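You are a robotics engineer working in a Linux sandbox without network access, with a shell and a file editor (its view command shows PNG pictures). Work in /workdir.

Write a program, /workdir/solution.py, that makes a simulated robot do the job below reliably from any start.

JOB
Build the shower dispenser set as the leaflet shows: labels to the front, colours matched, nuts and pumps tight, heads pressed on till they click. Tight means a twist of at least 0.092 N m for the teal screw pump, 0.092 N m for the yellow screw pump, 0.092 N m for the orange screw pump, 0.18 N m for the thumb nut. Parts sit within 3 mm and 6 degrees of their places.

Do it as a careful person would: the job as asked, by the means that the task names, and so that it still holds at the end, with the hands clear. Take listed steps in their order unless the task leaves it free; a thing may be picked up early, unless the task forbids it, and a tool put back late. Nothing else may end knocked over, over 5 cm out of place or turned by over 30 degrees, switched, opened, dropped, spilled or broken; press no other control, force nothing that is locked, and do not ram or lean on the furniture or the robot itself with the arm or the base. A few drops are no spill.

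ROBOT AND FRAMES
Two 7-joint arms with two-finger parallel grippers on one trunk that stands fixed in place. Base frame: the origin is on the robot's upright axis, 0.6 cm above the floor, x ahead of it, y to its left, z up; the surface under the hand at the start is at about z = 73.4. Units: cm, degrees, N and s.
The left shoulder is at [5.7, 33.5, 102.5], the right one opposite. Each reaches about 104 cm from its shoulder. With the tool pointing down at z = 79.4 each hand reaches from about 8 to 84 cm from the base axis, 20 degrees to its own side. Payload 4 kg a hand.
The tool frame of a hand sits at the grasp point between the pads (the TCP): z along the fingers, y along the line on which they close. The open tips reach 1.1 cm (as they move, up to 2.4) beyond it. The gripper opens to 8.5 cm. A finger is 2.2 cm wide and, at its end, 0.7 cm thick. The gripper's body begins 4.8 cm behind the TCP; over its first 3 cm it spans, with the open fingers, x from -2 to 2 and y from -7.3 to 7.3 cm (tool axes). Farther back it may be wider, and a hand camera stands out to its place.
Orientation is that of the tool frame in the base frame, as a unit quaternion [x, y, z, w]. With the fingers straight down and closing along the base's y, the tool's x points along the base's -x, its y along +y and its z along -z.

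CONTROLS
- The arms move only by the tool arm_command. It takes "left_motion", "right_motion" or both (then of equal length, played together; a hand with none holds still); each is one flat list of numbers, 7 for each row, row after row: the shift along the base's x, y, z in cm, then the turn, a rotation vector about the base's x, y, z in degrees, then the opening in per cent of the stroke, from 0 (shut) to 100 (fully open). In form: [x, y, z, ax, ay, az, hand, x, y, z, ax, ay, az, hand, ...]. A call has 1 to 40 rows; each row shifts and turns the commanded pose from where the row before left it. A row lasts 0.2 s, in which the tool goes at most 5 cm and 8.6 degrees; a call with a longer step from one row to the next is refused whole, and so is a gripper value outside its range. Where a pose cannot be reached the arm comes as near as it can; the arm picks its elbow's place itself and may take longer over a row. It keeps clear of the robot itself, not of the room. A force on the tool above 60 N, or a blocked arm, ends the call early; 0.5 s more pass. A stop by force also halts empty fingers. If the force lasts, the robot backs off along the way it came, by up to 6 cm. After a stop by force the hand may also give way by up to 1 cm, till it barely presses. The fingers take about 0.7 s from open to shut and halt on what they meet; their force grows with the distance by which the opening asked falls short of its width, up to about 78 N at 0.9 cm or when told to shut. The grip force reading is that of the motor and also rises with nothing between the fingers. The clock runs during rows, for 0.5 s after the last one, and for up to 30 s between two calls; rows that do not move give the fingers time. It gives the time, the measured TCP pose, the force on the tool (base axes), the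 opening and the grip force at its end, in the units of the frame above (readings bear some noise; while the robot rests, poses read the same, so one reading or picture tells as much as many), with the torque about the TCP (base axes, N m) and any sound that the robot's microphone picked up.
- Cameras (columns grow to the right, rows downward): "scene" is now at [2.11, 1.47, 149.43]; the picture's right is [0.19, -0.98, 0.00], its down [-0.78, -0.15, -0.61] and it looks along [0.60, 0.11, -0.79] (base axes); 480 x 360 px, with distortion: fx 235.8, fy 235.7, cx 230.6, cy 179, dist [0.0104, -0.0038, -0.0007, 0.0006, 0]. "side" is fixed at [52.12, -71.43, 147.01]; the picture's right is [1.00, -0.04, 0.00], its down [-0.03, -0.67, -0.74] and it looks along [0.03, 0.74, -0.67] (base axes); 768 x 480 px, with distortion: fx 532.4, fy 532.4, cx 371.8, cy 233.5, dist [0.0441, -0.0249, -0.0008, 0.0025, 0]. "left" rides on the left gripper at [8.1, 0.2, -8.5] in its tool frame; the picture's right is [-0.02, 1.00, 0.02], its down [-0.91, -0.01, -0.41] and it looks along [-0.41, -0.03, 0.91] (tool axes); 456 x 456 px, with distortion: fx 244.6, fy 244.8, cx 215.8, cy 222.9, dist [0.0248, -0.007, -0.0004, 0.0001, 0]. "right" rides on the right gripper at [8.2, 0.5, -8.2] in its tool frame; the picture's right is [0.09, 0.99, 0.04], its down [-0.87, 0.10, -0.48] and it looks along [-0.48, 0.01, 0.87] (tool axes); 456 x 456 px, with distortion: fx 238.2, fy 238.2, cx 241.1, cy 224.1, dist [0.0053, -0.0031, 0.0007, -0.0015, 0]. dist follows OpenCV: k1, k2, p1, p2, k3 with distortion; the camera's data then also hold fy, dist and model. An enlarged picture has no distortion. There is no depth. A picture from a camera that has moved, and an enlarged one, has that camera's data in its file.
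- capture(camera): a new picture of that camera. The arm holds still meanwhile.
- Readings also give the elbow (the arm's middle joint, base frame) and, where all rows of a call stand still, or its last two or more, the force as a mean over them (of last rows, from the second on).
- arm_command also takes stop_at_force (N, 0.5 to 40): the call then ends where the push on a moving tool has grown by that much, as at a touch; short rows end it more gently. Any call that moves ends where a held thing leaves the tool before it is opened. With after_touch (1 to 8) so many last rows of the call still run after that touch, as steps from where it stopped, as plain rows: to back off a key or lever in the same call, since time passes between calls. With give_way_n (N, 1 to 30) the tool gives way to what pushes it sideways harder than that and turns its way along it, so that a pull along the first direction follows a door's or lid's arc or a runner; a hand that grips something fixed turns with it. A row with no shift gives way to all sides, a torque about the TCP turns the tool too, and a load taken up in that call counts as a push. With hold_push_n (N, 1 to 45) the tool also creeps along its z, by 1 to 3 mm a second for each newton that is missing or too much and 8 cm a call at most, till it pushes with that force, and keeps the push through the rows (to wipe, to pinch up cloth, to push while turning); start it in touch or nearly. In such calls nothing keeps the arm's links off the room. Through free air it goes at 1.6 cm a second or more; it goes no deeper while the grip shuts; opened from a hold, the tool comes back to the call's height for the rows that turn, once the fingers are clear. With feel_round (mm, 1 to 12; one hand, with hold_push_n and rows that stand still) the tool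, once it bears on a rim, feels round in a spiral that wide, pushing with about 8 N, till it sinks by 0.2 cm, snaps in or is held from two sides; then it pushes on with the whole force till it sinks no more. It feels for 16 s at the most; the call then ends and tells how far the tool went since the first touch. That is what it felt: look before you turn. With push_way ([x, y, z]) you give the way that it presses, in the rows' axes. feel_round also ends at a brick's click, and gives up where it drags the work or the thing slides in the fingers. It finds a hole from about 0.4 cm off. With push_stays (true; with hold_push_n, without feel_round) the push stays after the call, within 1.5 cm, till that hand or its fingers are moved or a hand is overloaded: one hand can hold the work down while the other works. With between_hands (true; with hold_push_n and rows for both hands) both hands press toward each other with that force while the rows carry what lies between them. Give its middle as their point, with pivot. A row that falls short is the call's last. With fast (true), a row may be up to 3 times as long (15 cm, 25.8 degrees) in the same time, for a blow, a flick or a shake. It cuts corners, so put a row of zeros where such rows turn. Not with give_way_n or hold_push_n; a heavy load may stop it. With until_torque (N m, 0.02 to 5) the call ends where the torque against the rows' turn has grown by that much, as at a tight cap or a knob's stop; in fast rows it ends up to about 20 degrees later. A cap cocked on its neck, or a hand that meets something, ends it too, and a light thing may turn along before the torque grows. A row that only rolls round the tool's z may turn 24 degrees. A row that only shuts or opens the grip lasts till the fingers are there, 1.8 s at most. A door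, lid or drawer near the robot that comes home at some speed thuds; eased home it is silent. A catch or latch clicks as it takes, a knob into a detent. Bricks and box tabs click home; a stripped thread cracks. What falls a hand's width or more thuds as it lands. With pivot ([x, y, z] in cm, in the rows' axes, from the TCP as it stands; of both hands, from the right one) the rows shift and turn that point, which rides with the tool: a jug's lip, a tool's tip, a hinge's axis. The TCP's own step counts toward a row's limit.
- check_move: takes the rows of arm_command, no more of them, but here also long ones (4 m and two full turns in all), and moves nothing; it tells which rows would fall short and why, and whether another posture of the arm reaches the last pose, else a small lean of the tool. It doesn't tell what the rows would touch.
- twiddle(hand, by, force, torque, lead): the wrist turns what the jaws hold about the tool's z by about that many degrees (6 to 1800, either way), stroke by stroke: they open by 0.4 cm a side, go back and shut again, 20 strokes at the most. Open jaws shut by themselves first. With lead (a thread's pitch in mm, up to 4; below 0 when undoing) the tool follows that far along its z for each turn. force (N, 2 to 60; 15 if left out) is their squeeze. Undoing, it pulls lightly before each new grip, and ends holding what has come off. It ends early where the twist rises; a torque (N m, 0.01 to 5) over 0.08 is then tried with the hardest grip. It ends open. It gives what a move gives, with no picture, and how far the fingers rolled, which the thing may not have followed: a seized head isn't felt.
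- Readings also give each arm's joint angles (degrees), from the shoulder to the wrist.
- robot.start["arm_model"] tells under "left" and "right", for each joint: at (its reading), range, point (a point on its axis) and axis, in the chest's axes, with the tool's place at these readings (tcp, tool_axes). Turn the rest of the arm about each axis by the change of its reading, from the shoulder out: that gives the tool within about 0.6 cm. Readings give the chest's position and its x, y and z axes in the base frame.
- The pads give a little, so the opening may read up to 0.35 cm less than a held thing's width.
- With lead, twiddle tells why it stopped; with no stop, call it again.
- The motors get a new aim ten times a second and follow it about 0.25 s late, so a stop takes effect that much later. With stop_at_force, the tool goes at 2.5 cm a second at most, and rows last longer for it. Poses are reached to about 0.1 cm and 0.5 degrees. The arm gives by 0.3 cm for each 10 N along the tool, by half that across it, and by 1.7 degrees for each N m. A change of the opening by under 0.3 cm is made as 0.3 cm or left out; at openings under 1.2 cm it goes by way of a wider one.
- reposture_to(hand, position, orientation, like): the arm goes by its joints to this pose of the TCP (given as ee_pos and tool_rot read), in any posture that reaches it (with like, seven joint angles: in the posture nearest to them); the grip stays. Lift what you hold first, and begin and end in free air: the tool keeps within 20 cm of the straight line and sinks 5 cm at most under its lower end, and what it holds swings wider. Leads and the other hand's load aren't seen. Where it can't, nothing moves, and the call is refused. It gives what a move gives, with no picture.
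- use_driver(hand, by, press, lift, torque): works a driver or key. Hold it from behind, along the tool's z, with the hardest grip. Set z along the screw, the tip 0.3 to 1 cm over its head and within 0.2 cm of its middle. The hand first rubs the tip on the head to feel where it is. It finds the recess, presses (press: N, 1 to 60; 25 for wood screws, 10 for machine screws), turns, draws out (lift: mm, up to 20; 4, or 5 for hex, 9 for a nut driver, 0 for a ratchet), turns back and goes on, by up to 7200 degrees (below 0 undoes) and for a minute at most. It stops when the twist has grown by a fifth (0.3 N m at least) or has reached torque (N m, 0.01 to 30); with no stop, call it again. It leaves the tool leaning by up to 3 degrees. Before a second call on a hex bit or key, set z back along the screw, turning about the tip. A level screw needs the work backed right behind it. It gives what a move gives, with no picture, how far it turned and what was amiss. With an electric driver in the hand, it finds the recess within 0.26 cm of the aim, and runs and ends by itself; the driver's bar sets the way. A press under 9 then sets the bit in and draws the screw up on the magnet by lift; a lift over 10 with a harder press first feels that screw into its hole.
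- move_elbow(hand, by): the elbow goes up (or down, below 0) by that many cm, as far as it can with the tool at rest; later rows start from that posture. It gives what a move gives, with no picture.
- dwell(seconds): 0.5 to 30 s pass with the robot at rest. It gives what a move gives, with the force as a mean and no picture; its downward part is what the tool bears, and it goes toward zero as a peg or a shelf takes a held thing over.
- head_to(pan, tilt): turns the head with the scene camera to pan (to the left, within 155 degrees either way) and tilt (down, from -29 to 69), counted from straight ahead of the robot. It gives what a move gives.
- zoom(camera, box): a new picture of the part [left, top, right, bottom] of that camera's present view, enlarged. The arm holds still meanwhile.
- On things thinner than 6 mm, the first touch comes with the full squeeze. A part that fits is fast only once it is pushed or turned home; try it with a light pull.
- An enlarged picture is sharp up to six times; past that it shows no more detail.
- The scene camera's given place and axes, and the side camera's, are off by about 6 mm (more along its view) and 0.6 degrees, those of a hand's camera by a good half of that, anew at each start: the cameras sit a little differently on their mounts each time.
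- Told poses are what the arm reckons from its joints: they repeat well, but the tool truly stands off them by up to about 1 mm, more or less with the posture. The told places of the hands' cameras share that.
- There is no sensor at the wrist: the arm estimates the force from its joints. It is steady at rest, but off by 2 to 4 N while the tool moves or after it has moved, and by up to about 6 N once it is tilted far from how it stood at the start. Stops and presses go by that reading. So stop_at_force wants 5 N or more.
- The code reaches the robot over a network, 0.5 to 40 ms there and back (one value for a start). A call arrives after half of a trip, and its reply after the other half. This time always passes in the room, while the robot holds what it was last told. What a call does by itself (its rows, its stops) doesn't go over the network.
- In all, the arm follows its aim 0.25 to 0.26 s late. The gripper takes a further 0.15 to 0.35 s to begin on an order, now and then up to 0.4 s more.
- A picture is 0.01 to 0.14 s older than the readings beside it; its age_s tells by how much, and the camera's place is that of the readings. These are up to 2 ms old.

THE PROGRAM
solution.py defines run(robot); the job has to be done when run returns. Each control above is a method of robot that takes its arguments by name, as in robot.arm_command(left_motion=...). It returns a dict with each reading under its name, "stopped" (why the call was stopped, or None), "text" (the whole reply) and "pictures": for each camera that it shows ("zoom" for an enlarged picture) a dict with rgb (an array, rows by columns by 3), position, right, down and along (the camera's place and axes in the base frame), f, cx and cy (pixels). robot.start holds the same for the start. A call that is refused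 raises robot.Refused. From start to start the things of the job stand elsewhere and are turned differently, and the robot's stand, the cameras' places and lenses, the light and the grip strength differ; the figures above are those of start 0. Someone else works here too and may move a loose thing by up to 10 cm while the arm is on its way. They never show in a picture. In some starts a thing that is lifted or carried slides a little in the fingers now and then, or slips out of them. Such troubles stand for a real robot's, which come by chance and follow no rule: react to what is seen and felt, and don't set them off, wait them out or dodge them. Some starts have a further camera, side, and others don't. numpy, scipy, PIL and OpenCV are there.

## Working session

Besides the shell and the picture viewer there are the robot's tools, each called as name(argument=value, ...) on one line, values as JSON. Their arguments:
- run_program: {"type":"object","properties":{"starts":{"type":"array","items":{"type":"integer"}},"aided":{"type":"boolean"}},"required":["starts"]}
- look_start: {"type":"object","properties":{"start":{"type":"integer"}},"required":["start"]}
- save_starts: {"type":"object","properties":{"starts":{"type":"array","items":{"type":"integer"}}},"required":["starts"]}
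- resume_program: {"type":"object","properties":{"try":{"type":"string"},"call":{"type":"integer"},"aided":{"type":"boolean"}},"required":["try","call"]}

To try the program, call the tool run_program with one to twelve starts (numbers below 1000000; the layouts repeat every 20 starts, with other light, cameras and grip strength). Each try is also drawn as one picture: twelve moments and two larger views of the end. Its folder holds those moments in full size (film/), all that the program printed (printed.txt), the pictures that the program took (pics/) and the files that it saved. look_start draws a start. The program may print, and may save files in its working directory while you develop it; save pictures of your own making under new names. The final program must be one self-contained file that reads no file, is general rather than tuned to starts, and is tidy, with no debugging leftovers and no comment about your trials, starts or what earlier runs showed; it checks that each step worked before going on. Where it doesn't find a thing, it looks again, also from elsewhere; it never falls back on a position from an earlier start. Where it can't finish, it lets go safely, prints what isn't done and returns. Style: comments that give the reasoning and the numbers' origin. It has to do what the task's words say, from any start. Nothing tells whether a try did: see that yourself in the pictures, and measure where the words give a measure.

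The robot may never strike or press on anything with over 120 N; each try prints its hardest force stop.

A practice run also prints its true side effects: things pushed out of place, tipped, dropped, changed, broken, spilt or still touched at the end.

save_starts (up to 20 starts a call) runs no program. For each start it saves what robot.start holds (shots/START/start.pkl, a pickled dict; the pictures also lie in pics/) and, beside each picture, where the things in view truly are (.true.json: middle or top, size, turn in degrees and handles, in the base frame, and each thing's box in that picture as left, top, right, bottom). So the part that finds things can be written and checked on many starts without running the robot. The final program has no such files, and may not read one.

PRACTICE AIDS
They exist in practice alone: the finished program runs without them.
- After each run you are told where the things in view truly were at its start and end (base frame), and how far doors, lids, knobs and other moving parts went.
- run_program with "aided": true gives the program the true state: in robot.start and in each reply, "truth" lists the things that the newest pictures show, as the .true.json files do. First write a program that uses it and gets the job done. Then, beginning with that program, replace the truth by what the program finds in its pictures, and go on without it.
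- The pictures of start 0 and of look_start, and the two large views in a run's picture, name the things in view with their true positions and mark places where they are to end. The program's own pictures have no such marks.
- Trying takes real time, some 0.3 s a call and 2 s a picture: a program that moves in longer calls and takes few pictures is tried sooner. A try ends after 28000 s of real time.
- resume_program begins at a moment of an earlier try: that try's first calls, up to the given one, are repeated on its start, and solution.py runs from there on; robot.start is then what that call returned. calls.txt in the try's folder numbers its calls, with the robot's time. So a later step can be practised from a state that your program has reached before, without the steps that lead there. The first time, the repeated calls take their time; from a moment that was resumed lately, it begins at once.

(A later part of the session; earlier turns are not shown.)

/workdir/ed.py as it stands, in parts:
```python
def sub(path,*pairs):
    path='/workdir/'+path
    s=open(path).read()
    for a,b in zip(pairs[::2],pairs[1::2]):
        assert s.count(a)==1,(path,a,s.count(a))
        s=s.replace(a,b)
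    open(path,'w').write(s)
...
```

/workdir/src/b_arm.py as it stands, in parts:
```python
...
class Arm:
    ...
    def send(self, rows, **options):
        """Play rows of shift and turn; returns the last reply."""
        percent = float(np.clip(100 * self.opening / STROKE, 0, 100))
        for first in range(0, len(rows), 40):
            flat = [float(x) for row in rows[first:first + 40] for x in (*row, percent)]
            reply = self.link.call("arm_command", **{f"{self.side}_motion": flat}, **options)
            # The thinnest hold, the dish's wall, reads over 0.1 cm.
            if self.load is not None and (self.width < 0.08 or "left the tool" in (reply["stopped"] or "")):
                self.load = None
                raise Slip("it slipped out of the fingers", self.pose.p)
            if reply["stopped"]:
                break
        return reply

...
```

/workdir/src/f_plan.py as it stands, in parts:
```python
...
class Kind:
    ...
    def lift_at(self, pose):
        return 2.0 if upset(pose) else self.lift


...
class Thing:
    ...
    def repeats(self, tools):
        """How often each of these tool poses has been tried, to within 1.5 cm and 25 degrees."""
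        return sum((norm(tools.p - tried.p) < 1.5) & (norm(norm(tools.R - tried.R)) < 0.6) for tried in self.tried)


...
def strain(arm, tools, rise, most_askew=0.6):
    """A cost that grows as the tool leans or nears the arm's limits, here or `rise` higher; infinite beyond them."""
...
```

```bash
        slid, slid_share = best_of(align(still, views, [far, 0.1, far, 1, 16 * far, spin, 0], np.zeros(3)) for far in (0.5, 1.3))
''','''        # It can slide two ways between the pads, and pitch. One picture tells that poorly, so it has to be evident.
        slid, slid_share = best_of(align(still, views, [far, 0.1, far, 1, 16 * far, spin, 0], np.zeros(3))
                                   for far in (0.5, 1.3))
''',
'''    def seat_pose(self, seat):
''','''    def seat_pose(self, seat):
        """A seat, which is given in the stand's model, in the base frame."""
''',
'''    def let_go(self, arm, part, by=0.9):
''','''    def let_go(self, arm, part, by=0.9):
        """Open by a little only, since other parts are close; but past the 1.2 cm under which the jaws jerk."""
''',
'''    def withdraw(self, arm, body):
''','''    def withdraw(self, arm, body):
        """Lift the open fingers clear of the body."""
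''',
'''    def set_down(self, arm, part, place):
''','''    def set_down(self, arm, part, place):
        """Put the load down on the table, in this pose."""
''',
'''    def insert(self, arm, part, seat):
''','''    def insert(self, arm, part, seat):
        """Carry the load to its seat, put it in and let go."""
''',
'''        """Feel the part down into its seat; where it lands on a rim, try a little to each side. Returns whether it is in."""
''','''        """Feel the part down into its seat; on a rim, try a little to each side. Returns whether it is in."""
        # A pump's thin tube has plenty of room in the neck; only the last 1.6 cm have to be true.
''',
'''        arm.send([np.r_[arm.pose.p - start - sent, 0, 0, 0] / 5] * 5)
''','''        arm.send([np.r_[arm.pose.p - start - sent, 0, 0, 0] / 5] * 5)       # ease off, so as not to spring on opening
''',
'''        """Turn the part home, while the other hand keeps the light stand from turning along. Returns the arm that did it."""''',
'''        """Turn the part home, while the other hand keeps the light stand from turning. Returns the arm that did it."""''',
'''        if arm is at_hand and min(arm.pose.tilt, grasp.tool.tilt) > 177:
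''','''        if arm is at_hand and min(arm.pose.tilt, grasp.tool.tilt) > 177:        # it only has to roll round the part
''',
'''            grasp.tool, proud = grasp.tool.moved(part.body.pose.p - believed), max(0, part.body.pose.p[2] - seat.p[2])
''','''            grasp.tool = grasp.tool.moved(part.body.pose.p - believed)
            proud = max(0, part.body.pose.p[2] - seat.p[2])
''',
'''        doubt = 0.15 + max(0, proud - part.kind.drop)       # about its height: within that it may be home at any moment
''','''        doubt = 0.15 + max(0, proud - part.kind.drop)       # of its height: within that it may be home at any moment
''',
'''                arm.grip(grasp.width - 0.35)
                went = -arm.swivel(axis, -stroke, -lead * stroke / 360) if far else self.wind(arm, axis, stroke - NIP, lead, proud)
''','''                arm.grip(grasp.width - 0.35)        # a light grip, which slips before the thread is strained
                if far:
                    went = -arm.swivel(axis, -stroke, -lead * stroke / 360)
                else:
                    went = self.wind(arm, axis, stroke - NIP, lead, proud)
''',
'''        """Turn in short steps till the twist rises, following the thread down by `proud` at most. Returns the angle turned.
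''','''        """Turn in short steps till the twist rises, following the thread by `proud` at most. Returns the angle.
''',
'''        """With the hardest grip turn on in small steps, let go and turn back. Returns the highest twist that the part took."""''',
'''        """With the hardest grip turn on in small steps, let go and turn back. Returns the highest twist taken."""''',
'''        # Each move puts the reading off anew, by 0.06 N m: the highest of n is 0.04 ln n too high. The open hand gives the zero.
        return max(wound) - 0.04 * np.log(len(wound)) - np.mean([twist_after(went / 4 + wag) for wag in (1, -1, 1, -1)])
''','''        zero = np.mean([twist_after(went / 4 + wag) for wag in (1, -1, 1, -1)])
        # Each move puts the reading off anew, by 0.06 N m, so the highest of n is about 0.04 ln n too high.
        return max(wound) - 0.04 * np.log(len(wound)) - zero
''',
'''        """Whether the part is in its seat, within what the job allows, or no more than `slack` above it."""''',
'''        """Whether the part is in its seat, within the job's 0.3 cm and 6 degrees, or at most `slack` above it."""''',
'''        return norm(off[:2]) < 0.3 and -0.3 < off[2] < 0.28 + slack and angle_between(seat, pose, part.kind.period) < 6
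''','''        return (norm(off[:2]) < 0.3 and -0.3 < off[2] < 0.28 + slack
                and angle_between(seat, pose, part.kind.period) < 6)
''',
'''        front = bench.stand.pose.R[:, 1] * -0.4 * (part.kind is FLASK)
        wide, close = [], []
''','''        front = bench.stand.pose.R[:, 1] * -0.4 * (part.kind is FLASK)
        doubt = [0.4, 0.4, 0.6, 3, 3, 25 if part.kind is HEAD else 4 * bool(part.kind.period), 0]
        wide, close = [], []

        def merit(pose):
            """A good viewpoint is well away from the earlier ones, in front of a label, and quick to reach."""
            eye = pose(arm.mount.p)
            apart = min(12, *(norm(eye - view.pose.p) for view in close))
            return apart + front @ eye - abs(arm.roll(pose) - arm.roll_now) / 100

''',
'''                part.body, share = align(part.body.at(self.seat_pose(seat)), close,
                                         [0.4, 0.4, 0.6, 3, 3, 25 if part.kind is HEAD else 4 * bool(part.kind.period), 0])
''','''                part.body, share = align(part.body.at(self.seat_pose(seat)), close, doubt)
''',
'''                def merit(pose):
                    eye = pose(arm.mount.p)
                    return (min(12, *(norm(eye - view.pose.p) for view in close)) + front @ eye
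                            - abs(arm.roll(pose) - arm.roll_now) / 100)
''','',
'''    def install(self, part, place):
''','''    def install(self, part, place):
        """Do whatever is still needed for the part to sit at this place on the stand, and check it."""
''',
'''        return [self.things[name] for name in names if self.things[name] in self.bench.things and self.things[name].kind.holds]
''','''        return [thing for thing in map(self.things.get, names) if thing in self.bench.things and thing.kind.holds]
''',
'''                ways_out = [arm.drawn_in(arm.pose.raised(3)), arm.pose.backed(3)]
                arm.feel_to(max(ways_out, key=lambda end: self.bench.clearance(next(arm.legs([end], 0.7))[1:], arm.width).min()), 0.5, 25)
''','''                ends = [arm.drawn_in(arm.pose.raised(3)), arm.pose.backed(3)]
                room = [self.bench.clearance(next(arm.legs([end], 0.7))[1:], arm.width).min() for end in ends]
                arm.feel_to(ends[np.argmax(room)], 0.5, 25)
''')
E
PYTHONPATH=. python /tmp/e3.py && ./mk && awk 'length>120{print FILENAME":"FNR": "$0}' src/*.py; wc solution.py; grep -h " w 0\.[0-9]* " runs/0[23]*/log.txt | sed 's/.* w \(0\.[0-9]*\) .*/\1/' | sort | uniq -c | head
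```

```text
src/c_edges.py:306:     return np.hstack([pull, np.radians(np.cross(places - pivot, pull)), (pull * (places - origin)).sum(1, keepdims=True)])
src/f_plan.py:297:         taking = costs + part.repeats(tools) + np.array([strain(arm, tools, kind.lift_at(pose) + 1) for arm in self.arms])
src/f_plan.py:369:         """Ways for the arm to keep the stand from turning with the part: one pad of the open hand against the bar's edge.
  2491  16712 130043 solution.py
      7 0.0
      1 0.28
      1 0.29
     58 0.3
      1 0.31
      1 0.32
      1 0.4
      1 0.5
      1 0.53
      2 0.6
```

```bash
cd /workdir && cat > /tmp/e1.py <<'E'
from ed import *
sub('src/c_edges.py','''    return np.hstack([pull, np.radians(np.cross(places - pivot, pull)), (pull * (places - origin)).sum(1, keepdims=True)])
''','''    growing = (pull * (places - origin)).sum(1, keepdims=True)
    return np.hstack([pull, np.radians(np.cross(places - pivot, pull)), growing])
''')
sub('src/f_plan.py','''        taking = costs + part.repeats(tools) + np.array([strain(arm, tools, kind.lift_at(pose) + 1) for arm in self.arms])
''','''        taking = np.array([strain(arm, tools, kind.lift_at(pose) + 1) for arm in self.arms])
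        taking += costs + part.repeats(tools)
''','''Ways for the arm to keep the stand from turning with the part: one pad of the open hand against the bar's edge.''',
'''Ways for the arm to keep the stand from turning with the part: a pad of the open hand at the bar's edge.''')
sub('src/b_arm.py',"reads over 0.1 cm.","reads 0.3 cm.")
sub('src/h_job.py',"# a light grip, which slips before the thread is strained","# about half the hardest grip is enough to run it down",
'''"""Open by a little only, since other parts are close; but past the 1.2 cm under which the jaws jerk."""''',
'''"""Open by a little only, since other parts are close; but past 1.2 cm, under which the jaws overshoot."""''')
E
PYTHONPATH=. python /tmp/e1.py && ./mk && tail -75 solution.py
```

```text
    def steps(self):
        """The parts and their places on the stand, in the leaflet's order."""
        row = list(zip(self.order, (-PITCH, 0, PITCH)))
        return [("drip dish", (0, DISH_Y, PLATE)), ("bamboo grid", (0, DISH_Y, PLATE + DISH_FLOOR)),
                *((f"{colour} flask", (x, ROW_Y, PLATE)) for colour, x in row),
                ("lock bar", (0, ROW_Y, BAR_SEAT)),
                ("first thumb nut", (-POST_X, ROW_Y, BAR_SEAT + BAR_THICK)),
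                ("second thumb nut", (POST_X, ROW_Y, BAR_SEAT + BAR_THICK)),
                *((f"{colour} pump", (x, ROW_Y, PUMP_SEAT)) for colour, x in row),
                *((f"{colour} head", (x, ROW_Y, HEAD_SEAT)) for colour, x in row)]

    def clear_hands(self, part):
        """Put back what is held, and lift the open fingers out of whatever they are at."""
        for arm in self.arms:
            if arm.load is not None:
                self.put_back(arm, part)
            if arm.opening < min(arm.width + 0.3, STROKE):
                arm.grip(max(arm.width + 0.8, 1.3))
            if arm.pose.p[2] < self.bench.table + HEADROOM:
                ends = [arm.drawn_in(arm.pose.raised(3)), arm.pose.backed(3)]
                room = [self.bench.clearance(next(arm.legs([end], 0.7))[1:], arm.width).min() for end in ends]
                arm.feel_to(ends[np.argmax(room)], 0.5, 25)

    def persist(self, part, place):
        """Install the part; after a setback, take stock of the table and try again."""
        for attempt in range(8):
            try:
                if attempt:
                    self.clear_hands(part)
                    self.doubtful.add(part)
                    self.survey()
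                return self.install(part, place)
            except Setback as setback:
                print(f"{part.name}: {setback}")
                if isinstance(setback, Slip):
                    self.last_seen = setback.place
        raise Setback(f"the {part.name} could not be fitted")

    def get_ready(self):
        """Calibrate the cameras and find everything."""
        for _ in range(4):
            try:
                for arm in self.arms:
                    self.calibrate(arm)
                return self.survey()
            except Setback as setback:
                print(setback)
        raise Setback("the things could not be made out")

    def unfitted(self):
        names = [name for name, _ in self.steps()] if self.order else self.things
        return [thing for thing in map(self.things.get, names) if thing in self.bench.things and thing.kind.holds]

    def stand_back(self):
        """Put down what is still held, and take both hands away from the work."""
        for _ in range(3):
            try:
                self.clear_hands(next(iter(self.unfitted()), None))
                return self.park_both()
            except Setback as setback:
                print(setback)


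def run(robot):
    job = Job(robot)
    try:
        job.get_ready()
        for name, place in job.steps():
            job.persist(job.things[name], place)
    except Exception as trouble:        # whatever it is, the hands must end safely
        print(f"Giving up: {trouble}")
    job.stand_back()
    left = [part.name for part in job.unfitted()]
    print("Not fitted: " + ", ".join(left) if left else "The set is built.")
```

run_program(starts=[200,201,202,203,204,205,206,207,208,209,210,211])

```text
start 200: the program ran to its end; ended at 1608 s after 1010 calls; force stops 0; side effects: none; picture: runs/036_start200/film.png
truly, at the start (base frame, cm): dispenser stand middle [64.5, 10.3, 79.0], turned 15.0 degrees; shampoo refill flask middle [71.7, 35.6, 78.7], turned 25.0 degrees; conditioner refill flask middle [49.4, 31.1, 78.7], turned -68.0 degrees; shower gel refill flask middle [56.5, 26.3, 78.7], turned -134.0 degrees; lock bar middle [74.1, 23.7, 75.1], turned 166.0 degrees; drip dish middle [53.9, 47.9, 74.1], turned 100.0 degrees; bamboo drip grid middle [54.7, -27.8, 74.1], turned 147.0 degrees; thumb nut middle [51.7, -6.7, 74.0], turned -121.0 degrees; thumb nut middle [62.8, -5.6, 74.0], turned -135.0 degrees; teal screw pump middle [76.0, -8.2, 80.4], turned 136.0 degrees; yellow screw pump middle [75.7, -14.2, 80.4], turned -93.0 degrees; orange screw pump middle [76.3, -2.2, 80.4], turned -114.0 degrees; teal pump head middle [50.1, 0.4, 74.3], turned -147.0 degrees; yellow pump head middle [66.5, 1.9, 74.3], turned -61.0 degrees; orange pump head middle [65.1, -16.3, 74.3], turned 86.0 degrees; lock bar rest middle [73.9, 24.0, 74.1], turned 170.0 degrees
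truly, at the end (base frame, cm): dispenser stand middle [64.4, 10.2, 79.0], turned 14.0 degrees; shampoo refill flask middle [57.9, 11.4, 79.6], turned 13.0 degrees; conditioner refill flask middle [63.7, 12.9, 79.6], turned 13.0 degrees; shower gel refill flask middle [69.6, 14.3, 79.6], turned 13.0 degrees; lock bar middle [63.7, 12.9, 83.3], turned -167.0 degrees; drip dish middle [65.1, 7.3, 75.0], turned 14.0 degrees; bamboo drip grid middle [65.0, 7.2, 75.4], turned -166.0 degrees; thumb nut middle [53.3, 10.3, 84.1], turned -91.0 degrees; thumb nut middle [74.1, 15.4, 84.1], turned -111.0 degrees; teal screw pump middle [57.9, 11.4, 81.1], turned -116.0 degrees; yellow screw pump middle [63.7, 12.9, 81.1], turned 15.0 degrees; orange screw pump middle [69.6, 14.3, 81.1], turned -6.0 degrees; teal pump head middle [58.2, 10.4, 86.9], turned 13.0 degrees; yellow pump head middle [64.0, 11.8, 86.9], turned 14.0 degrees; orange pump head middle [69.8, 13.2, 86.8], turned 14.0 degrees
The set is built.

start 201: the program ran to its end; ended at 1474 s after 926 calls; force stops 0; side effects: none; picture: runs/036_start201/film.png
truly, at the start (base frame, cm): dispenser stand middle [49.0, 5.3, 79.3], turned 8.0 degrees; shampoo refill flask middle [30.9, 37.6, 78.9], turned -152.0 degrees; conditioner refill flask middle [28.2, 5.9, 78.9], turned 53.0 degrees; shower gel refill flask middle [70.7, 42.3, 78.9], turned 24.0 degrees; lock bar middle [40.4, 41.0, 74.3], turned -59.0 degrees; drip dish middle [41.2, 20.6, 73.9], turned -179.0 degrees; bamboo drip grid middle [31.0, -12.9, 73.9], turned 88.0 degrees; thumb nut middle [45.8, -15.7, 73.8], turned -103.0 degrees; thumb nut middle [38.3, -24.3, 73.8], turned 107.0 degrees; teal screw pump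 middle [59.2, -28.8, 80.9], turned -79.0 degrees; yellow screw pump middle [56.8, -22.8, 80.9], turned -179.0 degrees; orange screw pump middle [54.4, -16.7, 80.9], turned -104.0 degrees; teal pump head middle [48.0, -24.6, 74.2], turned -125.0 degrees; yellow pump head middle [39.7, -6.9, 74.2], turned -70.0 degrees; orange pump head middle [37.0, -15.9, 74.2], turned 52.0 degrees; pump rack middle [56.8, -22.8, 78.4], turned -68.0 degrees
truly, at the end (base frame, cm): dispenser stand middle [49.1, 5.4, 79.3], turned 8.0 degrees; shampoo refill flask middle [42.2, 7.5, 79.9], turned 7.0 degrees; conditioner refill flask middle [48.7, 8.3, 79.9], turned 7.0 degrees; shower gel refill flask middle [55.1, 9.2, 79.9], turned 7.0 degrees; lock bar middle [48.8, 8.3, 84.0], turned 8.0 degrees; drip dish middle [49.5, 2.3, 74.9], turned -172.0 degrees; bamboo drip grid middle [49.5, 2.4, 75.4], turned -173.0 degrees; thumb nut middle [37.1, 6.8, 84.8], turned -78.0 degrees; thumb nut middle [60.2, 9.9, 84.8], turned 166.0 degrees; teal screw pump middle [42.2, 7.5, 81.5], turned 57.0 degrees; yellow screw pump middle [48.7, 8.3, 81.5], turned 47.0 degrees; orange screw pump middle [55.1, 9.2, 81.5], turned 2.0 degrees; teal pump head middle [42.4, 6.3, 87.8], turned 7.0 degrees; yellow pump head middle [48.9, 7.2, 87.8], turned 8.0 degrees; orange pump head middle [55.3, 8.1, 87.8], turned 8.0 degrees; lock bar rest middle [40.8, 41.0, 73.9], turned -94.0 degrees
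The set is built.

start 202: the program ran to its end; ended at 1608 s after 1013 calls; force stops 0; side effects: none; picture: runs/036_start202/film.png
truly, at the start (base frame, cm): dispenser stand middle [54.9, 2.4, 80.1], turned 82.0 degrees; shampoo refill flask middle [72.8, 27.1, 79.7], turned -34.0 degrees; conditioner refill flask middle [71.6, 43.1, 79.7], turned -1.0 degrees; shower gel refill flask middle [41.0, 42.8, 79.7], turned -102.0 degrees; lock bar middle [34.1, 21.9, 76.1], turned 86.0 degrees; drip dish middle [38.9, -3.2, 75.0], turned -104.0 degrees; bamboo drip grid middle [43.7, 25.0, 75.0], turned 108.0 degrees; thumb nut middle [37.0, -17.8, 74.9], turned -96.0 degrees; thumb nut middle [35.6, -26.0, 74.9], turned -122.0 degrees; teal screw pump middle [60.6, -20.1, 81.6], turned 39.0 degrees; yellow screw pump middle [65.2, -31.6, 81.6], turned 5.0 degrees; orange screw pump middle [62.9, -25.8, 81.6], turned 146.0 degrees; teal pump head middle [51.3, -32.6, 75.3], turned -56.0 degrees; yellow pump head middle [50.5, -15.6, 75.3], turned -42.0 degrees; orange pump head middle [51.0, -22.5, 75.3], turned -117.0 degrees; lock bar rest middle [34.5, 21.4, 75.1], turned 98.0 degrees
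truly, at the end (base frame, cm): dispenser stand middle [55.0, 2.4, 80.1], turned 81.0 degrees; shampoo refill flask middle [51.3, -3.3, 80.7], turned 81.0 degrees; conditioner refill flask middle [52.2, 2.8, 80.7], turned 81.0 degrees; shower gel refill flask middle [53.2, 8.9, 80.7], turned 81.0 degrees; lock bar middle [52.3, 2.8, 84.5], turned 81.0 degrees; drip dish middle [58.0, 2.0, 76.0], turned -99.0 degrees; bamboo drip grid middle [58.0, 2.0, 76.4], turned 81.0 degrees; thumb nut middle [50.6, -8.1, 85.3], turned -49.0 degrees; thumb nut middle [53.9, 13.7, 85.3], turned -84.0 degrees; teal screw pump middle [51.3, -3.3, 82.2], turned 19.0 degrees; yellow screw pump middle [52.2, 2.8, 82.2], turned -106.0 degrees; orange screw pump middle [53.2, 8.9, 82.2], turned 66.0 degrees; teal pump head middle [52.4, -3.5, 88.1], turned 82.0 degrees; yellow pump head middle [53.3, 2.7, 88.1], turned 81.0 degrees; orange pump head middle [54.3, 8.7, 88.1], turned 82.0 degrees
The set is built.

start 203: the program ran to its end; ended at 1718 s after 1046 calls; force stops 0; side effects: none; picture: runs/036_start203/film.png
truly, at the start (base frame, cm): dispenser stand middle [57.5, -5.4, 80.5], turned -64.0 degrees; shampoo refill flask middle [59.4, 19.7, 80.2], turned 67.0 degrees; conditioner refill flask middle [65.9, 17.5, 80.2], turned -103.0 degrees; shower gel refill flask middle [64.2, 33.7, 80.2], turned 73.0 degrees; lock bar middle [50.8, 23.1, 76.3], turned -94.0 degrees; drip dish middle [39.9, 15.4, 75.4], turned 112.0 degrees; bamboo drip grid middle [41.2, -8.3, 75.4], turned 71.0 degrees; thumb nut middle [37.9, -29.9, 75.3], turned -43.0 degrees; thumb nut middle [49.8, -23.6, 75.3], turned -108.0 degrees; teal screw pump middle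 [62.1, -36.9, 82.0], turned -172.0 degrees; yellow screw pump middle [60.4, -42.8, 82.0], turned 95.0 degrees; orange screw pump middle [63.9, -30.9, 82.0], turned -81.0 degrees; teal pump head middle [39.9, -39.7, 75.7], turned -167.0 degrees; yellow pump head middle [49.0, -42.9, 75.7], turned -38.0 degrees; orange pump head middle [44.8, -21.4, 75.7], turned 84.0 degrees; pump rack middle [62.1, -36.9, 79.7], turned -106.0 degrees
truly, at the end (base frame, cm): dispenser stand middle [57.3, -5.2, 80.5], turned -68.0 degrees; shampoo refill flask middle [57.5, 1.7, 81.2], turned -68.0 degrees; conditioner refill flask middle [59.9, -4.1, 81.2], turned -69.0 degrees; shower gel refill flask middle [62.3, -9.8, 81.2], turned -69.0 degrees; lock bar middle [59.9, -4.0, 85.0], turned 112.0 degrees; drip dish middle [54.5, -6.3, 76.4], turned 112.0 degrees; bamboo drip grid middle [54.6, -6.2, 76.8], turned 112.0 degrees; thumb nut middle [64.1, -14.3, 85.8], turned 148.0 degrees; thumb nut middle [55.7, 6.2, 85.8], turned -29.0 degrees; teal screw pump middle [57.5, 1.7, 82.7], turned -141.0 degrees; yellow screw pump middle [59.9, -4.1, 82.7], turned 95.0 degrees; orange screw pump middle [62.3, -9.8, 82.7], turned -51.0 degrees; teal pump head middle [56.5, 1.2, 88.6], turned -68.0 degrees; yellow pump head middle [58.9, -4.5, 88.7], turned -67.0 degrees; orange pump head middle [61.3, -10.3, 88.7], turned -67.0 degrees; pump rack middle [62.1, -36.9, 79.7], turned -106.0 degrees
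second thumb nut: it is no longer where it was
The set is built.

start 204: the program ran to its end; ended at 1574 s after 1000 calls; force stops 0; side effects: none; picture: runs/036_start204/film.png
truly, at the start (base frame, cm): dispenser stand middle [61.1, 13.1, 80.5], turned 163.0 degrees; shampoo refill flask middle [64.9, 52.9, 80.1], turned 68.0 degrees; conditioner refill flask middle [36.8, 36.2, 80.1], turned 17.0 degrees; shower gel refill flask middle [65.6, 33.9, 80.1], turned -56.0 degrees; lock bar middle [46.6, 44.5, 76.0], turned -76.0 degrees; drip dish middle [38.6, 19.3, 75.1], turned -93.0 degrees; bamboo drip grid middle [38.1, -0.6, 75.1], turned 84.0 degrees; thumb nut middle [43.1, -11.9, 75.0], turned -165.0 degrees; thumb nut middle [43.5, -22.1, 75.0], turned -60.0 degrees; teal screw pump middle [69.9, -17.2, 82.1], turned 172.0 degrees; yellow screw pump middle [70.9, -23.7, 82.1], turned 152.0 degrees; orange screw pump middle [69.0, -10.7, 82.1], turned -89.0 degrees; teal pump head middle [61.7, -25.1, 75.4], turned -134.0 degrees; yellow pump head middle [58.0, -7.5, 75.4], turned -114.0 degrees; orange pump head middle [61.0, -15.6, 75.4], turned -69.0 degrees; pump rack middle [69.9, -17.2, 79.6], turned -82.0 degrees
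truly, at the end (base frame, cm): dispenser stand middle [61.2, 13.5, 80.5], turned 162.0 degrees; shampoo refill flask middle [66.5, 8.6, 81.2], turned 162.0 degrees; conditioner refill flask middle [60.3, 10.6, 81.2], turned 162.0 degrees; shower gel refill flask middle [54.1, 12.7, 81.2], turned 162.0 degrees; lock bar middle [60.4, 10.6, 85.2], turned -18.0 degrees; drip dish middle [62.1, 16.5, 76.1], turned -18.0 degrees; bamboo drip grid middle [62.1, 16.4, 76.6], turned 162.0 degrees; thumb nut middle [71.4, 7.0, 86.1], turned -123.0 degrees; thumb nut middle [49.2, 14.3, 86.1], turned 2.0 degrees; teal screw pump middle [66.5, 8.6, 82.8], turned 27.0 degrees; yellow screw pump middle [60.3, 10.6, 82.8], turned -21.0 degrees; orange screw pump middle [54.1, 12.7, 82.8], turned 67.0 degrees; teal pump head middle [66.9, 9.7, 89.1], turned 162.0 degrees; yellow pump head middle [60.7, 11.8, 89.1], turned 161.0 degrees; orange pump head middle [54.4, 13.8, 89.1], turned 162.0 degrees; lock bar rest middle [46.4, 44.1, 75.1], turned -90.0 degrees
drip dish: it is no longer where it was
The set is built.

start 205: the program ran to its end; ended at 1507 s after 910 calls; force stops 0; side effects: none; picture: runs/036_start205/film.png
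truly, at the start (base frame, cm): dispenser stand middle [59.3, 7.0, 79.9], turned 123.0 degrees; shampoo refill flask middle [69.8, 35.5, 79.6], turned 84.0 degrees; conditioner refill flask middle [84.6, 36.5, 79.6], turned -123.0 degrees; shower gel refill flask middle [49.4, 30.1, 79.6], turned -162.0 degrees; lock bar middle [58.2, 35.7, 75.9], turned 112.0 degrees; drip dish middle [40.9, 17.8, 75.0], turned -93.0 degrees; bamboo drip grid middle [40.4, -9.6, 75.0], turned -94.0 degrees; thumb nut middle [44.8, -14.8, 74.9], turned 62.0 degrees; thumb nut middle [43.8, -29.3, 74.9], turned 170.0 degrees; teal screw pump middle [70.6, -21.7, 81.4], turned 8.0 degrees; yellow screw pump middle [67.7, -27.0, 81.4], turned 61.0 degrees; orange screw pump middle [64.7, -32.3, 81.4], turned 71.0 degrees; teal pump head middle [51.4, -27.6, 75.2], turned -105.0 degrees; yellow pump head middle [51.0, -18.8, 75.2], turned -68.0 degrees; orange pump head middle [50.4, -23.3, 75.2], turned -56.0 degrees; pump rack middle [67.7, -27.0, 79.1], turned -119.0 degrees
truly, at the end (base frame, cm): dispenser stand middle [59.2, 7.0, 79.9], turned 116.0 degrees; shampoo refill flask middle [59.5, 0.4, 80.5], turned 116.0 degrees; conditioner refill flask middle [56.8, 5.9, 80.5], turned 116.0 degrees; shower gel refill flask middle [54.1, 11.3, 80.5], turned 116.0 degrees; lock bar middle [56.8, 5.9, 84.3], turned 116.0 degrees; drip dish middle [61.9, 8.3, 75.9], turned -64.0 degrees; bamboo drip grid middle [62.0, 8.3, 76.3], turned -64.0 degrees; thumb nut middle [52.0, 15.5, 85.1], turned 180.0 degrees; thumb nut middle [61.5, -3.9, 85.1], turned -88.0 degrees; teal screw pump middle [59.5, 0.4, 82.0], turned -146.0 degrees; yellow screw pump middle [56.8, 5.9, 82.0],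 turned -123.0 degrees; orange screw pump middle [54.1, 11.3, 82.0], turned -84.0 degrees; teal pump head middle [60.5, 0.9, 87.9], turned 116.0 degrees; yellow pump head middle [57.8, 6.3, 87.9], turned 116.0 degrees; orange pump head middle [55.1, 11.8, 87.9], turned 116.0 degrees; lock bar rest middle [58.5, 35.9, 75.0], turned -82.0 degrees
The set is built.

start 206: the program ran to its end; ended at 1518 s after 969 calls; force stops 0; side effects: none; picture: runs/036_start206/film.png
truly, at the start (base frame, cm): dispenser stand middle [48.2, 9.2, 79.6], turned -91.0 degrees; shampoo refill flask middle [62.4, 47.1, 79.3], turned 63.0 degrees; conditioner refill flask middle [63.9, 13.9, 79.3], turned 169.0 degrees; shower gel refill flask middle [56.7, 28.7, 79.3], turned 43.0 degrees; lock bar middle [45.9, 45.8, 74.8], turned -63.0 degrees; drip dish middle [32.2, 24.7, 74.4], turned 70.0 degrees; bamboo drip grid middle [29.5, -6.5, 74.4], turned 76.0 degrees; thumb nut middle [37.5, -4.8, 74.3], turned -99.0 degrees; thumb nut middle [37.9, -15.4, 74.3], turned -92.0 degrees; teal screw pump middle [57.5, -24.3, 81.2], turned -46.0 degrees; yellow screw pump middle [58.6, -11.6, 81.2], turned -32.0 degrees; orange screw pump middle [58.1, -18.0, 81.2], turned 59.0 degrees; teal pump head middle [43.3, -29.0, 74.6], turned -140.0 degrees; yellow pump head middle [49.9, -9.9, 74.6], turned -109.0 degrees; orange pump head middle [47.6, -18.0, 74.6], turned -49.0 degrees; pump rack middle [58.1, -18.0, 78.8], turned -95.0 degrees
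truly, at the end (base frame, cm): dispenser stand middle [48.2, 9.2, 79.6], turned -91.0 degrees; shampoo refill flask middle [51.2, 15.6, 80.3], turned -91.0 degrees; conditioner refill flask middle [51.1, 9.2, 80.3], turned -91.0 degrees; shower gel refill flask middle [51.0, 2.8, 80.3], turned -91.0 degrees; lock bar middle [51.1, 9.1, 84.2], turned -90.0 degrees; drip dish middle [45.2, 9.3, 75.4], turned -91.0 degrees; bamboo drip grid middle [45.2, 9.3, 75.8], turned 89.0 degrees; thumb nut middle [51.2, 20.5, 85.0], turned -105.0 degrees; thumb nut middle [51.0, -2.2, 85.0], turned -98.0 degrees; teal screw pump middle [51.2, 15.6, 81.8], turned -75.0 degrees; yellow screw pump middle [51.1, 9.2, 81.8], turned -120.0 degrees; orange screw pump middle [51.0, 2.8, 81.8], turned -30.0 degrees; teal pump head middle [50.0, 15.6, 87.9], turned -90.0 degrees; yellow pump head middle [50.0, 9.2, 87.9], turned -90.0 degrees; orange pump head middle [49.9, 2.8, 87.9], turned -90.0 degrees; lock bar rest middle [46.4, 45.7, 74.4], turned -95.0 degrees
The set is built.

start 207: the program ran to its end; ended at 2040 s after 1386 calls; force stops 0; side effects: none; picture: runs/036_start207/film.png
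truly, at the start (base frame, cm): dispenser stand middle [65.5, 22.4, 79.3], turned -71.0 degrees; shampoo refill flask middle [68.6, 39.5, 79.0], turned 138.0 degrees; conditioner refill flask middle [43.7, -3.3, 79.0], turned -154.0 degrees; shower gel refill flask middle [68.8, 5.6, 79.0], turned -91.0 degrees; lock bar middle [39.7, 28.3, 75.4], turned 71.0 degrees; drip dish middle [58.5, -7.9, 74.4], turned 90.0 degrees; bamboo drip grid middle [49.0, 29.3, 74.4], turned -95.0 degrees; thumb nut middle [58.1, -38.7, 74.3], turned -44.0 degrees; thumb nut middle [43.5, -40.2, 74.3], turned -112.0 degrees; teal screw pump middle [72.4, -25.7, 80.8], turned -103.0 degrees; yellow screw pump middle [73.1, -19.8, 80.8], turned 52.0 degrees; orange screw pump middle [73.8, -13.8, 80.8], turned 10.0 degrees; teal pump head middle [60.3, -21.6, 74.6], turned -40.0 degrees; yellow pump head middle [38.7, -24.8, 74.6], turned 139.0 degrees; orange pump head middle [50.4, -21.9, 74.6], turned -71.0 degrees; lock bar rest middle [39.3, 28.2, 74.5], turned -92.0 degrees
truly, at the end (base frame, cm): dispenser stand middle [64.9, 24.0, 79.3], turned -68.0 degrees; shampoo refill flask middle [65.1, 30.5, 79.9], turned -68.0 degrees; conditioner refill flask middle [67.4, 25.0, 79.9], turned -68.0 degrees; shower gel refill flask middle [69.6, 19.4, 79.9], turned -68.0 degrees; lock bar middle [67.4, 24.9, 83.6], turned 112.0 degrees; drip dish middle [62.2, 22.9, 75.3], turned 112.0 degrees; bamboo drip grid middle [62.3, 22.8, 75.7], turned -68.0 degrees; thumb nut middle [63.4, 34.9, 84.4], turned 97.0 degrees; thumb nut middle [71.4, 15.1, 84.4], turned 11.0 degrees; teal screw pump middle [65.1, 30.5, 81.4], turned 76.0 degrees; yellow screw pump middle [67.4, 25.0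, 81.4], turned -101.0 degrees; orange screw pump middle [69.6, 19.4, 81.4], turned 158.0 degrees; teal pump head middle [64.1, 30.1, 87.1], turned -68.0 degrees; yellow pump head middle [66.4, 24.6, 87.1], turned -68.0 degrees; orange pump head middle [68.6, 19.0, 87.1], turned -68.0 degrees
teal head: the right arm was stopped: stopped in row 3 (right hand): the arm was blocked; the commanded pose is now the measured one
teal head: the stand has moved
The set is built.

start 208: the program ran to its end; ended at 1536 s after 929 calls; force stops 0; side effects: none; picture: runs/036_start208/film.png
truly, at the start (base frame, cm): dispenser stand middle [50.5, 12.8, 80.7], turned 16.0 degrees; shampoo refill flask middle [50.4, 32.1, 80.3], turned -121.0 degrees; conditioner refill flask middle [62.7, 41.1, 80.3], turned 14.0 degrees; shower gel refill flask middle [62.5, 26.8, 80.3], turned -34.0 degrees; lock bar middle [38.5, 37.2, 76.6], turned 78.0 degrees; drip dish middle [31.2, 2.3, 75.7], turned -99.0 degrees; bamboo drip grid middle [29.0, 21.4, 75.7], turned -93.0 degrees; thumb nut middle [40.5, -13.5, 75.6], turned -49.0 degrees; thumb nut middle [41.2, -1.3, 75.6], turned -61.0 degrees; teal screw pump middle [63.0, -20.4, 82.2], turned -123.0 degrees; yellow screw pump middle [59.6, -15.3, 82.2], turned -142.0 degrees; orange screw pump middle [56.3, -10.2, 82.2], turned 72.0 degrees; teal pump head middle [44.6, -22.2, 75.9], turned -74.0 degrees; yellow pump head middle [42.2, -7.6, 75.9], turned -62.0 degrees; orange pump head middle [33.4, -13.9, 75.9], turned -76.0 degrees; pump rack middle [59.6, -15.3, 79.9], turned -57.0 degrees
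truly, at the end (base frame, cm): dispenser stand middle [50.3, 12.8, 80.7], turned 15.0 degrees; shampoo refill flask middle [43.7, 14.0, 81.3], turned 14.0 degrees; conditioner refill flask middle [49.6, 15.5, 81.3], turned 14.0 degrees; shower gel refill flask middle [55.5, 17.0, 81.3], turned 14.0 degrees; lock bar middle [49.7, 15.5, 85.0], turned 14.0 degrees; drip dish middle [51.0, 10.0, 76.6], turned 15.0 degrees; bamboo drip grid middle [51.0, 10.1, 77.0], turned -165.0 degrees; thumb nut middle [39.1, 12.8, 85.9], turned 8.0 degrees; thumb nut middle [60.1, 18.2, 85.9], turned 25.0 degrees; teal screw pump middle [43.7, 14.0, 82.8], turned 87.0 degrees; yellow screw pump middle [49.6, 15.5, 82.8], turned 68.0 degrees; orange screw pump middle [55.5, 17.0, 82.8], turned -78.0 degrees; teal pump head middle [43.9, 12.9, 88.6], turned 15.0 degrees; yellow pump head middle [49.9, 14.4, 88.7], turned 14.0 degrees; orange pump head middle [55.8, 15.9, 88.7], turned 15.0 degrees; lock bar rest middle [38.2, 37.6, 75.7], turned -88.0 degrees
The set is built.

start 209: the program ran to its end; ended at 1571 s after 992 calls; force stops 0; side effects: none; picture: runs/036_start209/film.png
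truly, at the start (base frame, cm): dispenser stand middle [57.2, -4.6, 80.0], turned -93.0 degrees; shampoo refill flask middle [70.5, -5.8, 79.6], turned -135.0 degrees; conditioner refill flask middle [68.1, 10.4, 79.6], turned -158.0 degrees; shower gel refill flask middle [74.3, 29.0, 79.6], turned -1.0 degrees; lock bar middle [40.9, 7.2, 75.6], turned -107.0 degrees; drip dish middle [57.5, 21.0, 74.6], turned 110.0 degrees; bamboo drip grid middle [38.8, -15.4, 74.6], turned -169.0 degrees; thumb nut middle [51.9, -42.5, 74.5], turned 86.0 degrees; thumb nut middle [41.0, -26.5, 74.5], turned 164.0 degrees; teal screw pump middle [64.8, -30.8, 81.6], turned -124.0 degrees; yellow screw pump middle [60.1, -43.1, 81.6], turned 91.0 degrees; orange screw pump middle [62.5, -36.9, 81.6], turned 162.0 degrees; teal pump head middle [33.2, -42.3, 74.8], turned -2.0 degrees; yellow pump head middle [39.3, -35.2, 74.8], turned -147.0 degrees; orange pump head middle [53.1, -30.8, 74.8], turned -59.0 degrees; lock bar rest middle [40.6, 7.4, 74.6], turned -103.0 degrees
truly, at the end (base frame, cm): dispenser stand middle [57.2, -4.6, 80.0], turned -94.0 degrees; shampoo refill flask middle [60.5, 1.8, 80.6], turned -94.0 degrees; conditioner refill flask middle [60.2, -4.8, 80.6], turned -94.0 degrees; shower gel refill flask middle [59.7, -11.4, 80.6], turned -94.0 degrees; lock bar middle [60.2, -4.8, 84.7], turned -93.0 degrees; drip dish middle [54.0, -4.4, 75.6], turned 87.0 degrees; bamboo drip grid middle [54.0, -4.4, 76.0], turned 87.0 degrees; thumb nut middle [59.4, -16.5, 85.6], turned 28.0 degrees; thumb nut middle [60.9, 6.9, 85.6], turned -166.0 degrees; teal screw pump middle [60.5, 1.8, 82.2], turned 65.0 degrees; yellow screw pump middle [60.2, -4.8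, 82.2], turned 158.0 degrees; orange screw pump middle [59.7, -11.4, 82.2], turned 80.0 degrees; teal pump head middle [59.4, 1.8, 88.6], turned -93.0 degrees; yellow pump head middle [59.0, -4.7, 88.6], turned -93.0 degrees; orange pump head middle [58.5, -11.3, 88.6], turned -93.0 degrees; pump rack middle [62.5, -36.9, 79.1], turned -111.0 degrees
The set is built.

start 210: the program did not end by itself; ended at 73 s after 42 calls; force stops 0; side effects: none; picture: runs/036_start210/film.png
truly, at the start (base frame, cm): dispenser stand middle [45.1, -1.3, 78.9], turned -15.0 degrees; shampoo refill flask middle [76.1, 20.9, 78.6], turned 175.0 degrees; conditioner refill flask middle [58.4, 12.4, 78.6], turned -48.0 degrees; shower gel refill flask middle [50.5, 48.5, 78.6], turned -16.0 degrees; lock bar middle [46.0, 25.1, 75.0], turned 123.0 degrees; drip dish middle [32.2, -17.4, 74.0], turned -97.0 degrees; bamboo drip grid middle [35.6, 21.3, 74.0], turned -98.0 degrees; thumb nut middle [51.5, -13.5, 73.9], turned -16.0 degrees; thumb nut middle [37.2, -23.7, 73.9], turned -90.0 degrees; teal screw pump middle [58.1, -26.7, 80.4], turned -34.0 degrees; yellow screw pump middle [56.7, -38.7, 80.4], turned -42.0 degrees; orange screw pump middle [57.4, -32.7, 80.4], turned 140.0 degrees; teal pump head middle [43.3, -25.8, 74.2], turned 138.0 degrees; yellow pump head middle [48.8, -36.4, 74.2], turned 131.0 degrees; orange pump head middle [50.5, -21.7, 74.2], turned -18.0 degrees; pump rack middle [57.4, -32.7, 78.1], turned -97.0 degrees
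truly, at the end (base frame, cm): dispenser stand middle [45.1, -1.3, 78.9], turned -15.0 degrees; shampoo refill flask middle [76.1, 20.9, 78.6], turned 175.0 degrees; conditioner refill flask middle [58.4, 12.4, 78.6], turned -48.0 degrees; shower gel refill flask middle [50.5, 48.5, 78.6], turned -16.0 degrees; lock bar middle [46.0, 25.1, 75.0], turned 123.0 degrees; drip dish middle [32.2, -17.4, 74.0], turned -97.0 degrees; bamboo drip grid middle [35.6, 21.3, 74.0], turned -98.0 degrees; thumb nut middle [51.5, -13.5, 73.9], turned -16.0 degrees; thumb nut middle [37.2, -23.7, 73.9], turned -90.0 degrees; teal screw pump middle [58.1, -26.7, 80.4], turned -34.0 degrees; yellow screw pump middle [56.7, -38.7, 80.4], turned -42.0 degrees; orange screw pump middle [57.4, -32.7, 80.4], turned 140.0 degrees; teal pump head middle [43.3, -25.8, 74.2], turned 138.0 degrees; yellow pump head middle [48.8, -36.4, 74.2], turned 131.0 degrees; orange pump head middle [50.5, -21.7, 74.2], turned -18.0 degrees; lock bar rest middle [45.8, 24.6, 74.0], turned -66.0 degrees

start 211: the program did not end by itself; ended at 75 s after 40 calls; force stops 0; side effects: none; picture: runs/036_start211/film.png
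truly, at the start (base frame, cm): dispenser stand middle [51.2, 12.6, 79.7], turned -93.0 degrees; shampoo refill flask middle [67.2, 40.9, 79.4], turned -30.0 degrees; conditioner refill flask middle [63.9, 17.7, 79.4], turned 118.0 degrees; shower gel refill flask middle [65.4, 29.7, 79.4], turned 81.0 degrees; lock bar middle [36.8, 30.3, 75.6], turned -94.0 degrees; drip dish middle [45.7, 43.0, 74.6], turned 92.0 degrees; bamboo drip grid middle [34.9, 14.2, 74.6], turned -9.0 degrees; thumb nut middle [33.3, -7.5, 74.5], turned -84.0 degrees; thumb nut middle [45.6, -25.3, 74.5], turned -116.0 degrees; teal screw pump middle [63.4, -7.4, 81.2], turned -21.0 degrees; yellow screw pump middle [63.9, -19.8, 81.2], turned -17.0 degrees; orange screw pump middle [63.7, -13.6, 81.2], turned 48.0 degrees; teal pump head middle [50.1, -14.3, 74.9], turned 66.0 degrees; yellow pump head middle [52.0, -5.2, 74.9], turned -105.0 degrees; orange pump head middle [41.3, -15.5, 74.9], turned -125.0 degrees; pump rack middle [63.7, -13.6, 78.9], turned -87.0 degrees
truly, at the end (base frame, cm): dispenser stand middle [51.2, 12.6, 79.7], turned -93.0 degrees; shampoo refill flask middle [67.2, 40.9, 79.4], turned -30.0 degrees; conditioner refill flask middle [63.9, 17.7, 79.4], turned 118.0 degrees; shower gel refill flask middle [65.4, 29.7, 79.4], turned 81.0 degrees; lock bar middle [36.8, 30.3, 75.6], turned -94.0 degrees; drip dish middle [45.7, 43.0, 74.6], turned 92.0 degrees; bamboo drip grid middle [34.9, 14.2, 74.6], turned -9.0 degrees; thumb nut middle [33.3, -7.5, 74.5], turned -84.0 degrees; thumb nut middle [45.6, -25.3, 74.5], turned -116.0 degrees; teal screw pump middle [63.4, -7.4, 81.2], turned -21.0 degrees; yellow screw pump middle [63.9, -19.8, 81.2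], turned -17.0 degrees; orange screw pump middle [63.7, -13.6, 81.2], turned 48.0 degrees; teal pump head middle [50.1, -14.3, 74.9], turned 66.0 degrees; yellow pump head middle [52.0, -5.2, 74.9], turned -105.0 degrees; orange pump head middle [41.3, -15.5, 74.9], turned -125.0 degrees; leaflet middle [78.6, 6.1, 86.7], turned -91.0 degrees
```

```bash
cd /workdir; ls runs | tail -15; for s in 210 211; do echo == $s; ls runs/036_start$s; cat runs/036_start$s/printed.txt | tail; tail -8 runs/036_start$s/calls.txt | cut -c1-200; done; free -m; nproc
```

```text
033_start178
034_start161
035_start172
036_start200
036_start201
036_start202
036_start203
036_start204
036_start205
036_start206
036_start207
036_start208
036_start209
036_start210
036_start211
== 210
calls.txt
film
film.png
pics
printed.txt
solution.py
35 63.2 s arm_command
36 63.2 s zoom
37 64.7 s arm_command
38 64.8 s zoom
39 70.5 s arm_command
40 70.5 s zoom
41 73.4 s arm_command
42 73.4 s zoom
== 211
calls.txt
film
film.png
pics
printed.txt
solution.py
33 66.3 s arm_command
34 66.3 s zoom
35 67.8 s arm_command
36 67.9 s zoom
37 71.4 s arm_command
38 71.4 s zoom
39 74.8 s arm_command
40 74.8 s zoom
               total        used        free      shared  buff/cache   available
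Mem:            3983         374        3525          13         328        3608
Swap:              0           0           0
2
```

```bash
cd /workdir; cat runs/036_start207/printed.txt; grep -n -i "block\|stopp" runs/036_start207/calls.txt | cut -c1-300; wc -l src/*.py
```

```text
teal head: the right arm was stopped: stopped in row 3 (right hand): the arm was blocked; the commanded pose is now the measured one
teal head: the stand has moved
The set is built.
   158 src/a_core.py
   309 src/b_arm.py
   388 src/c_edges.py
   246 src/d_shapes.py
   123 src/e_find.py
   423 src/f_plan.py
   413 src/g_look.py
   433 src/h_job.py
  2493 total
```

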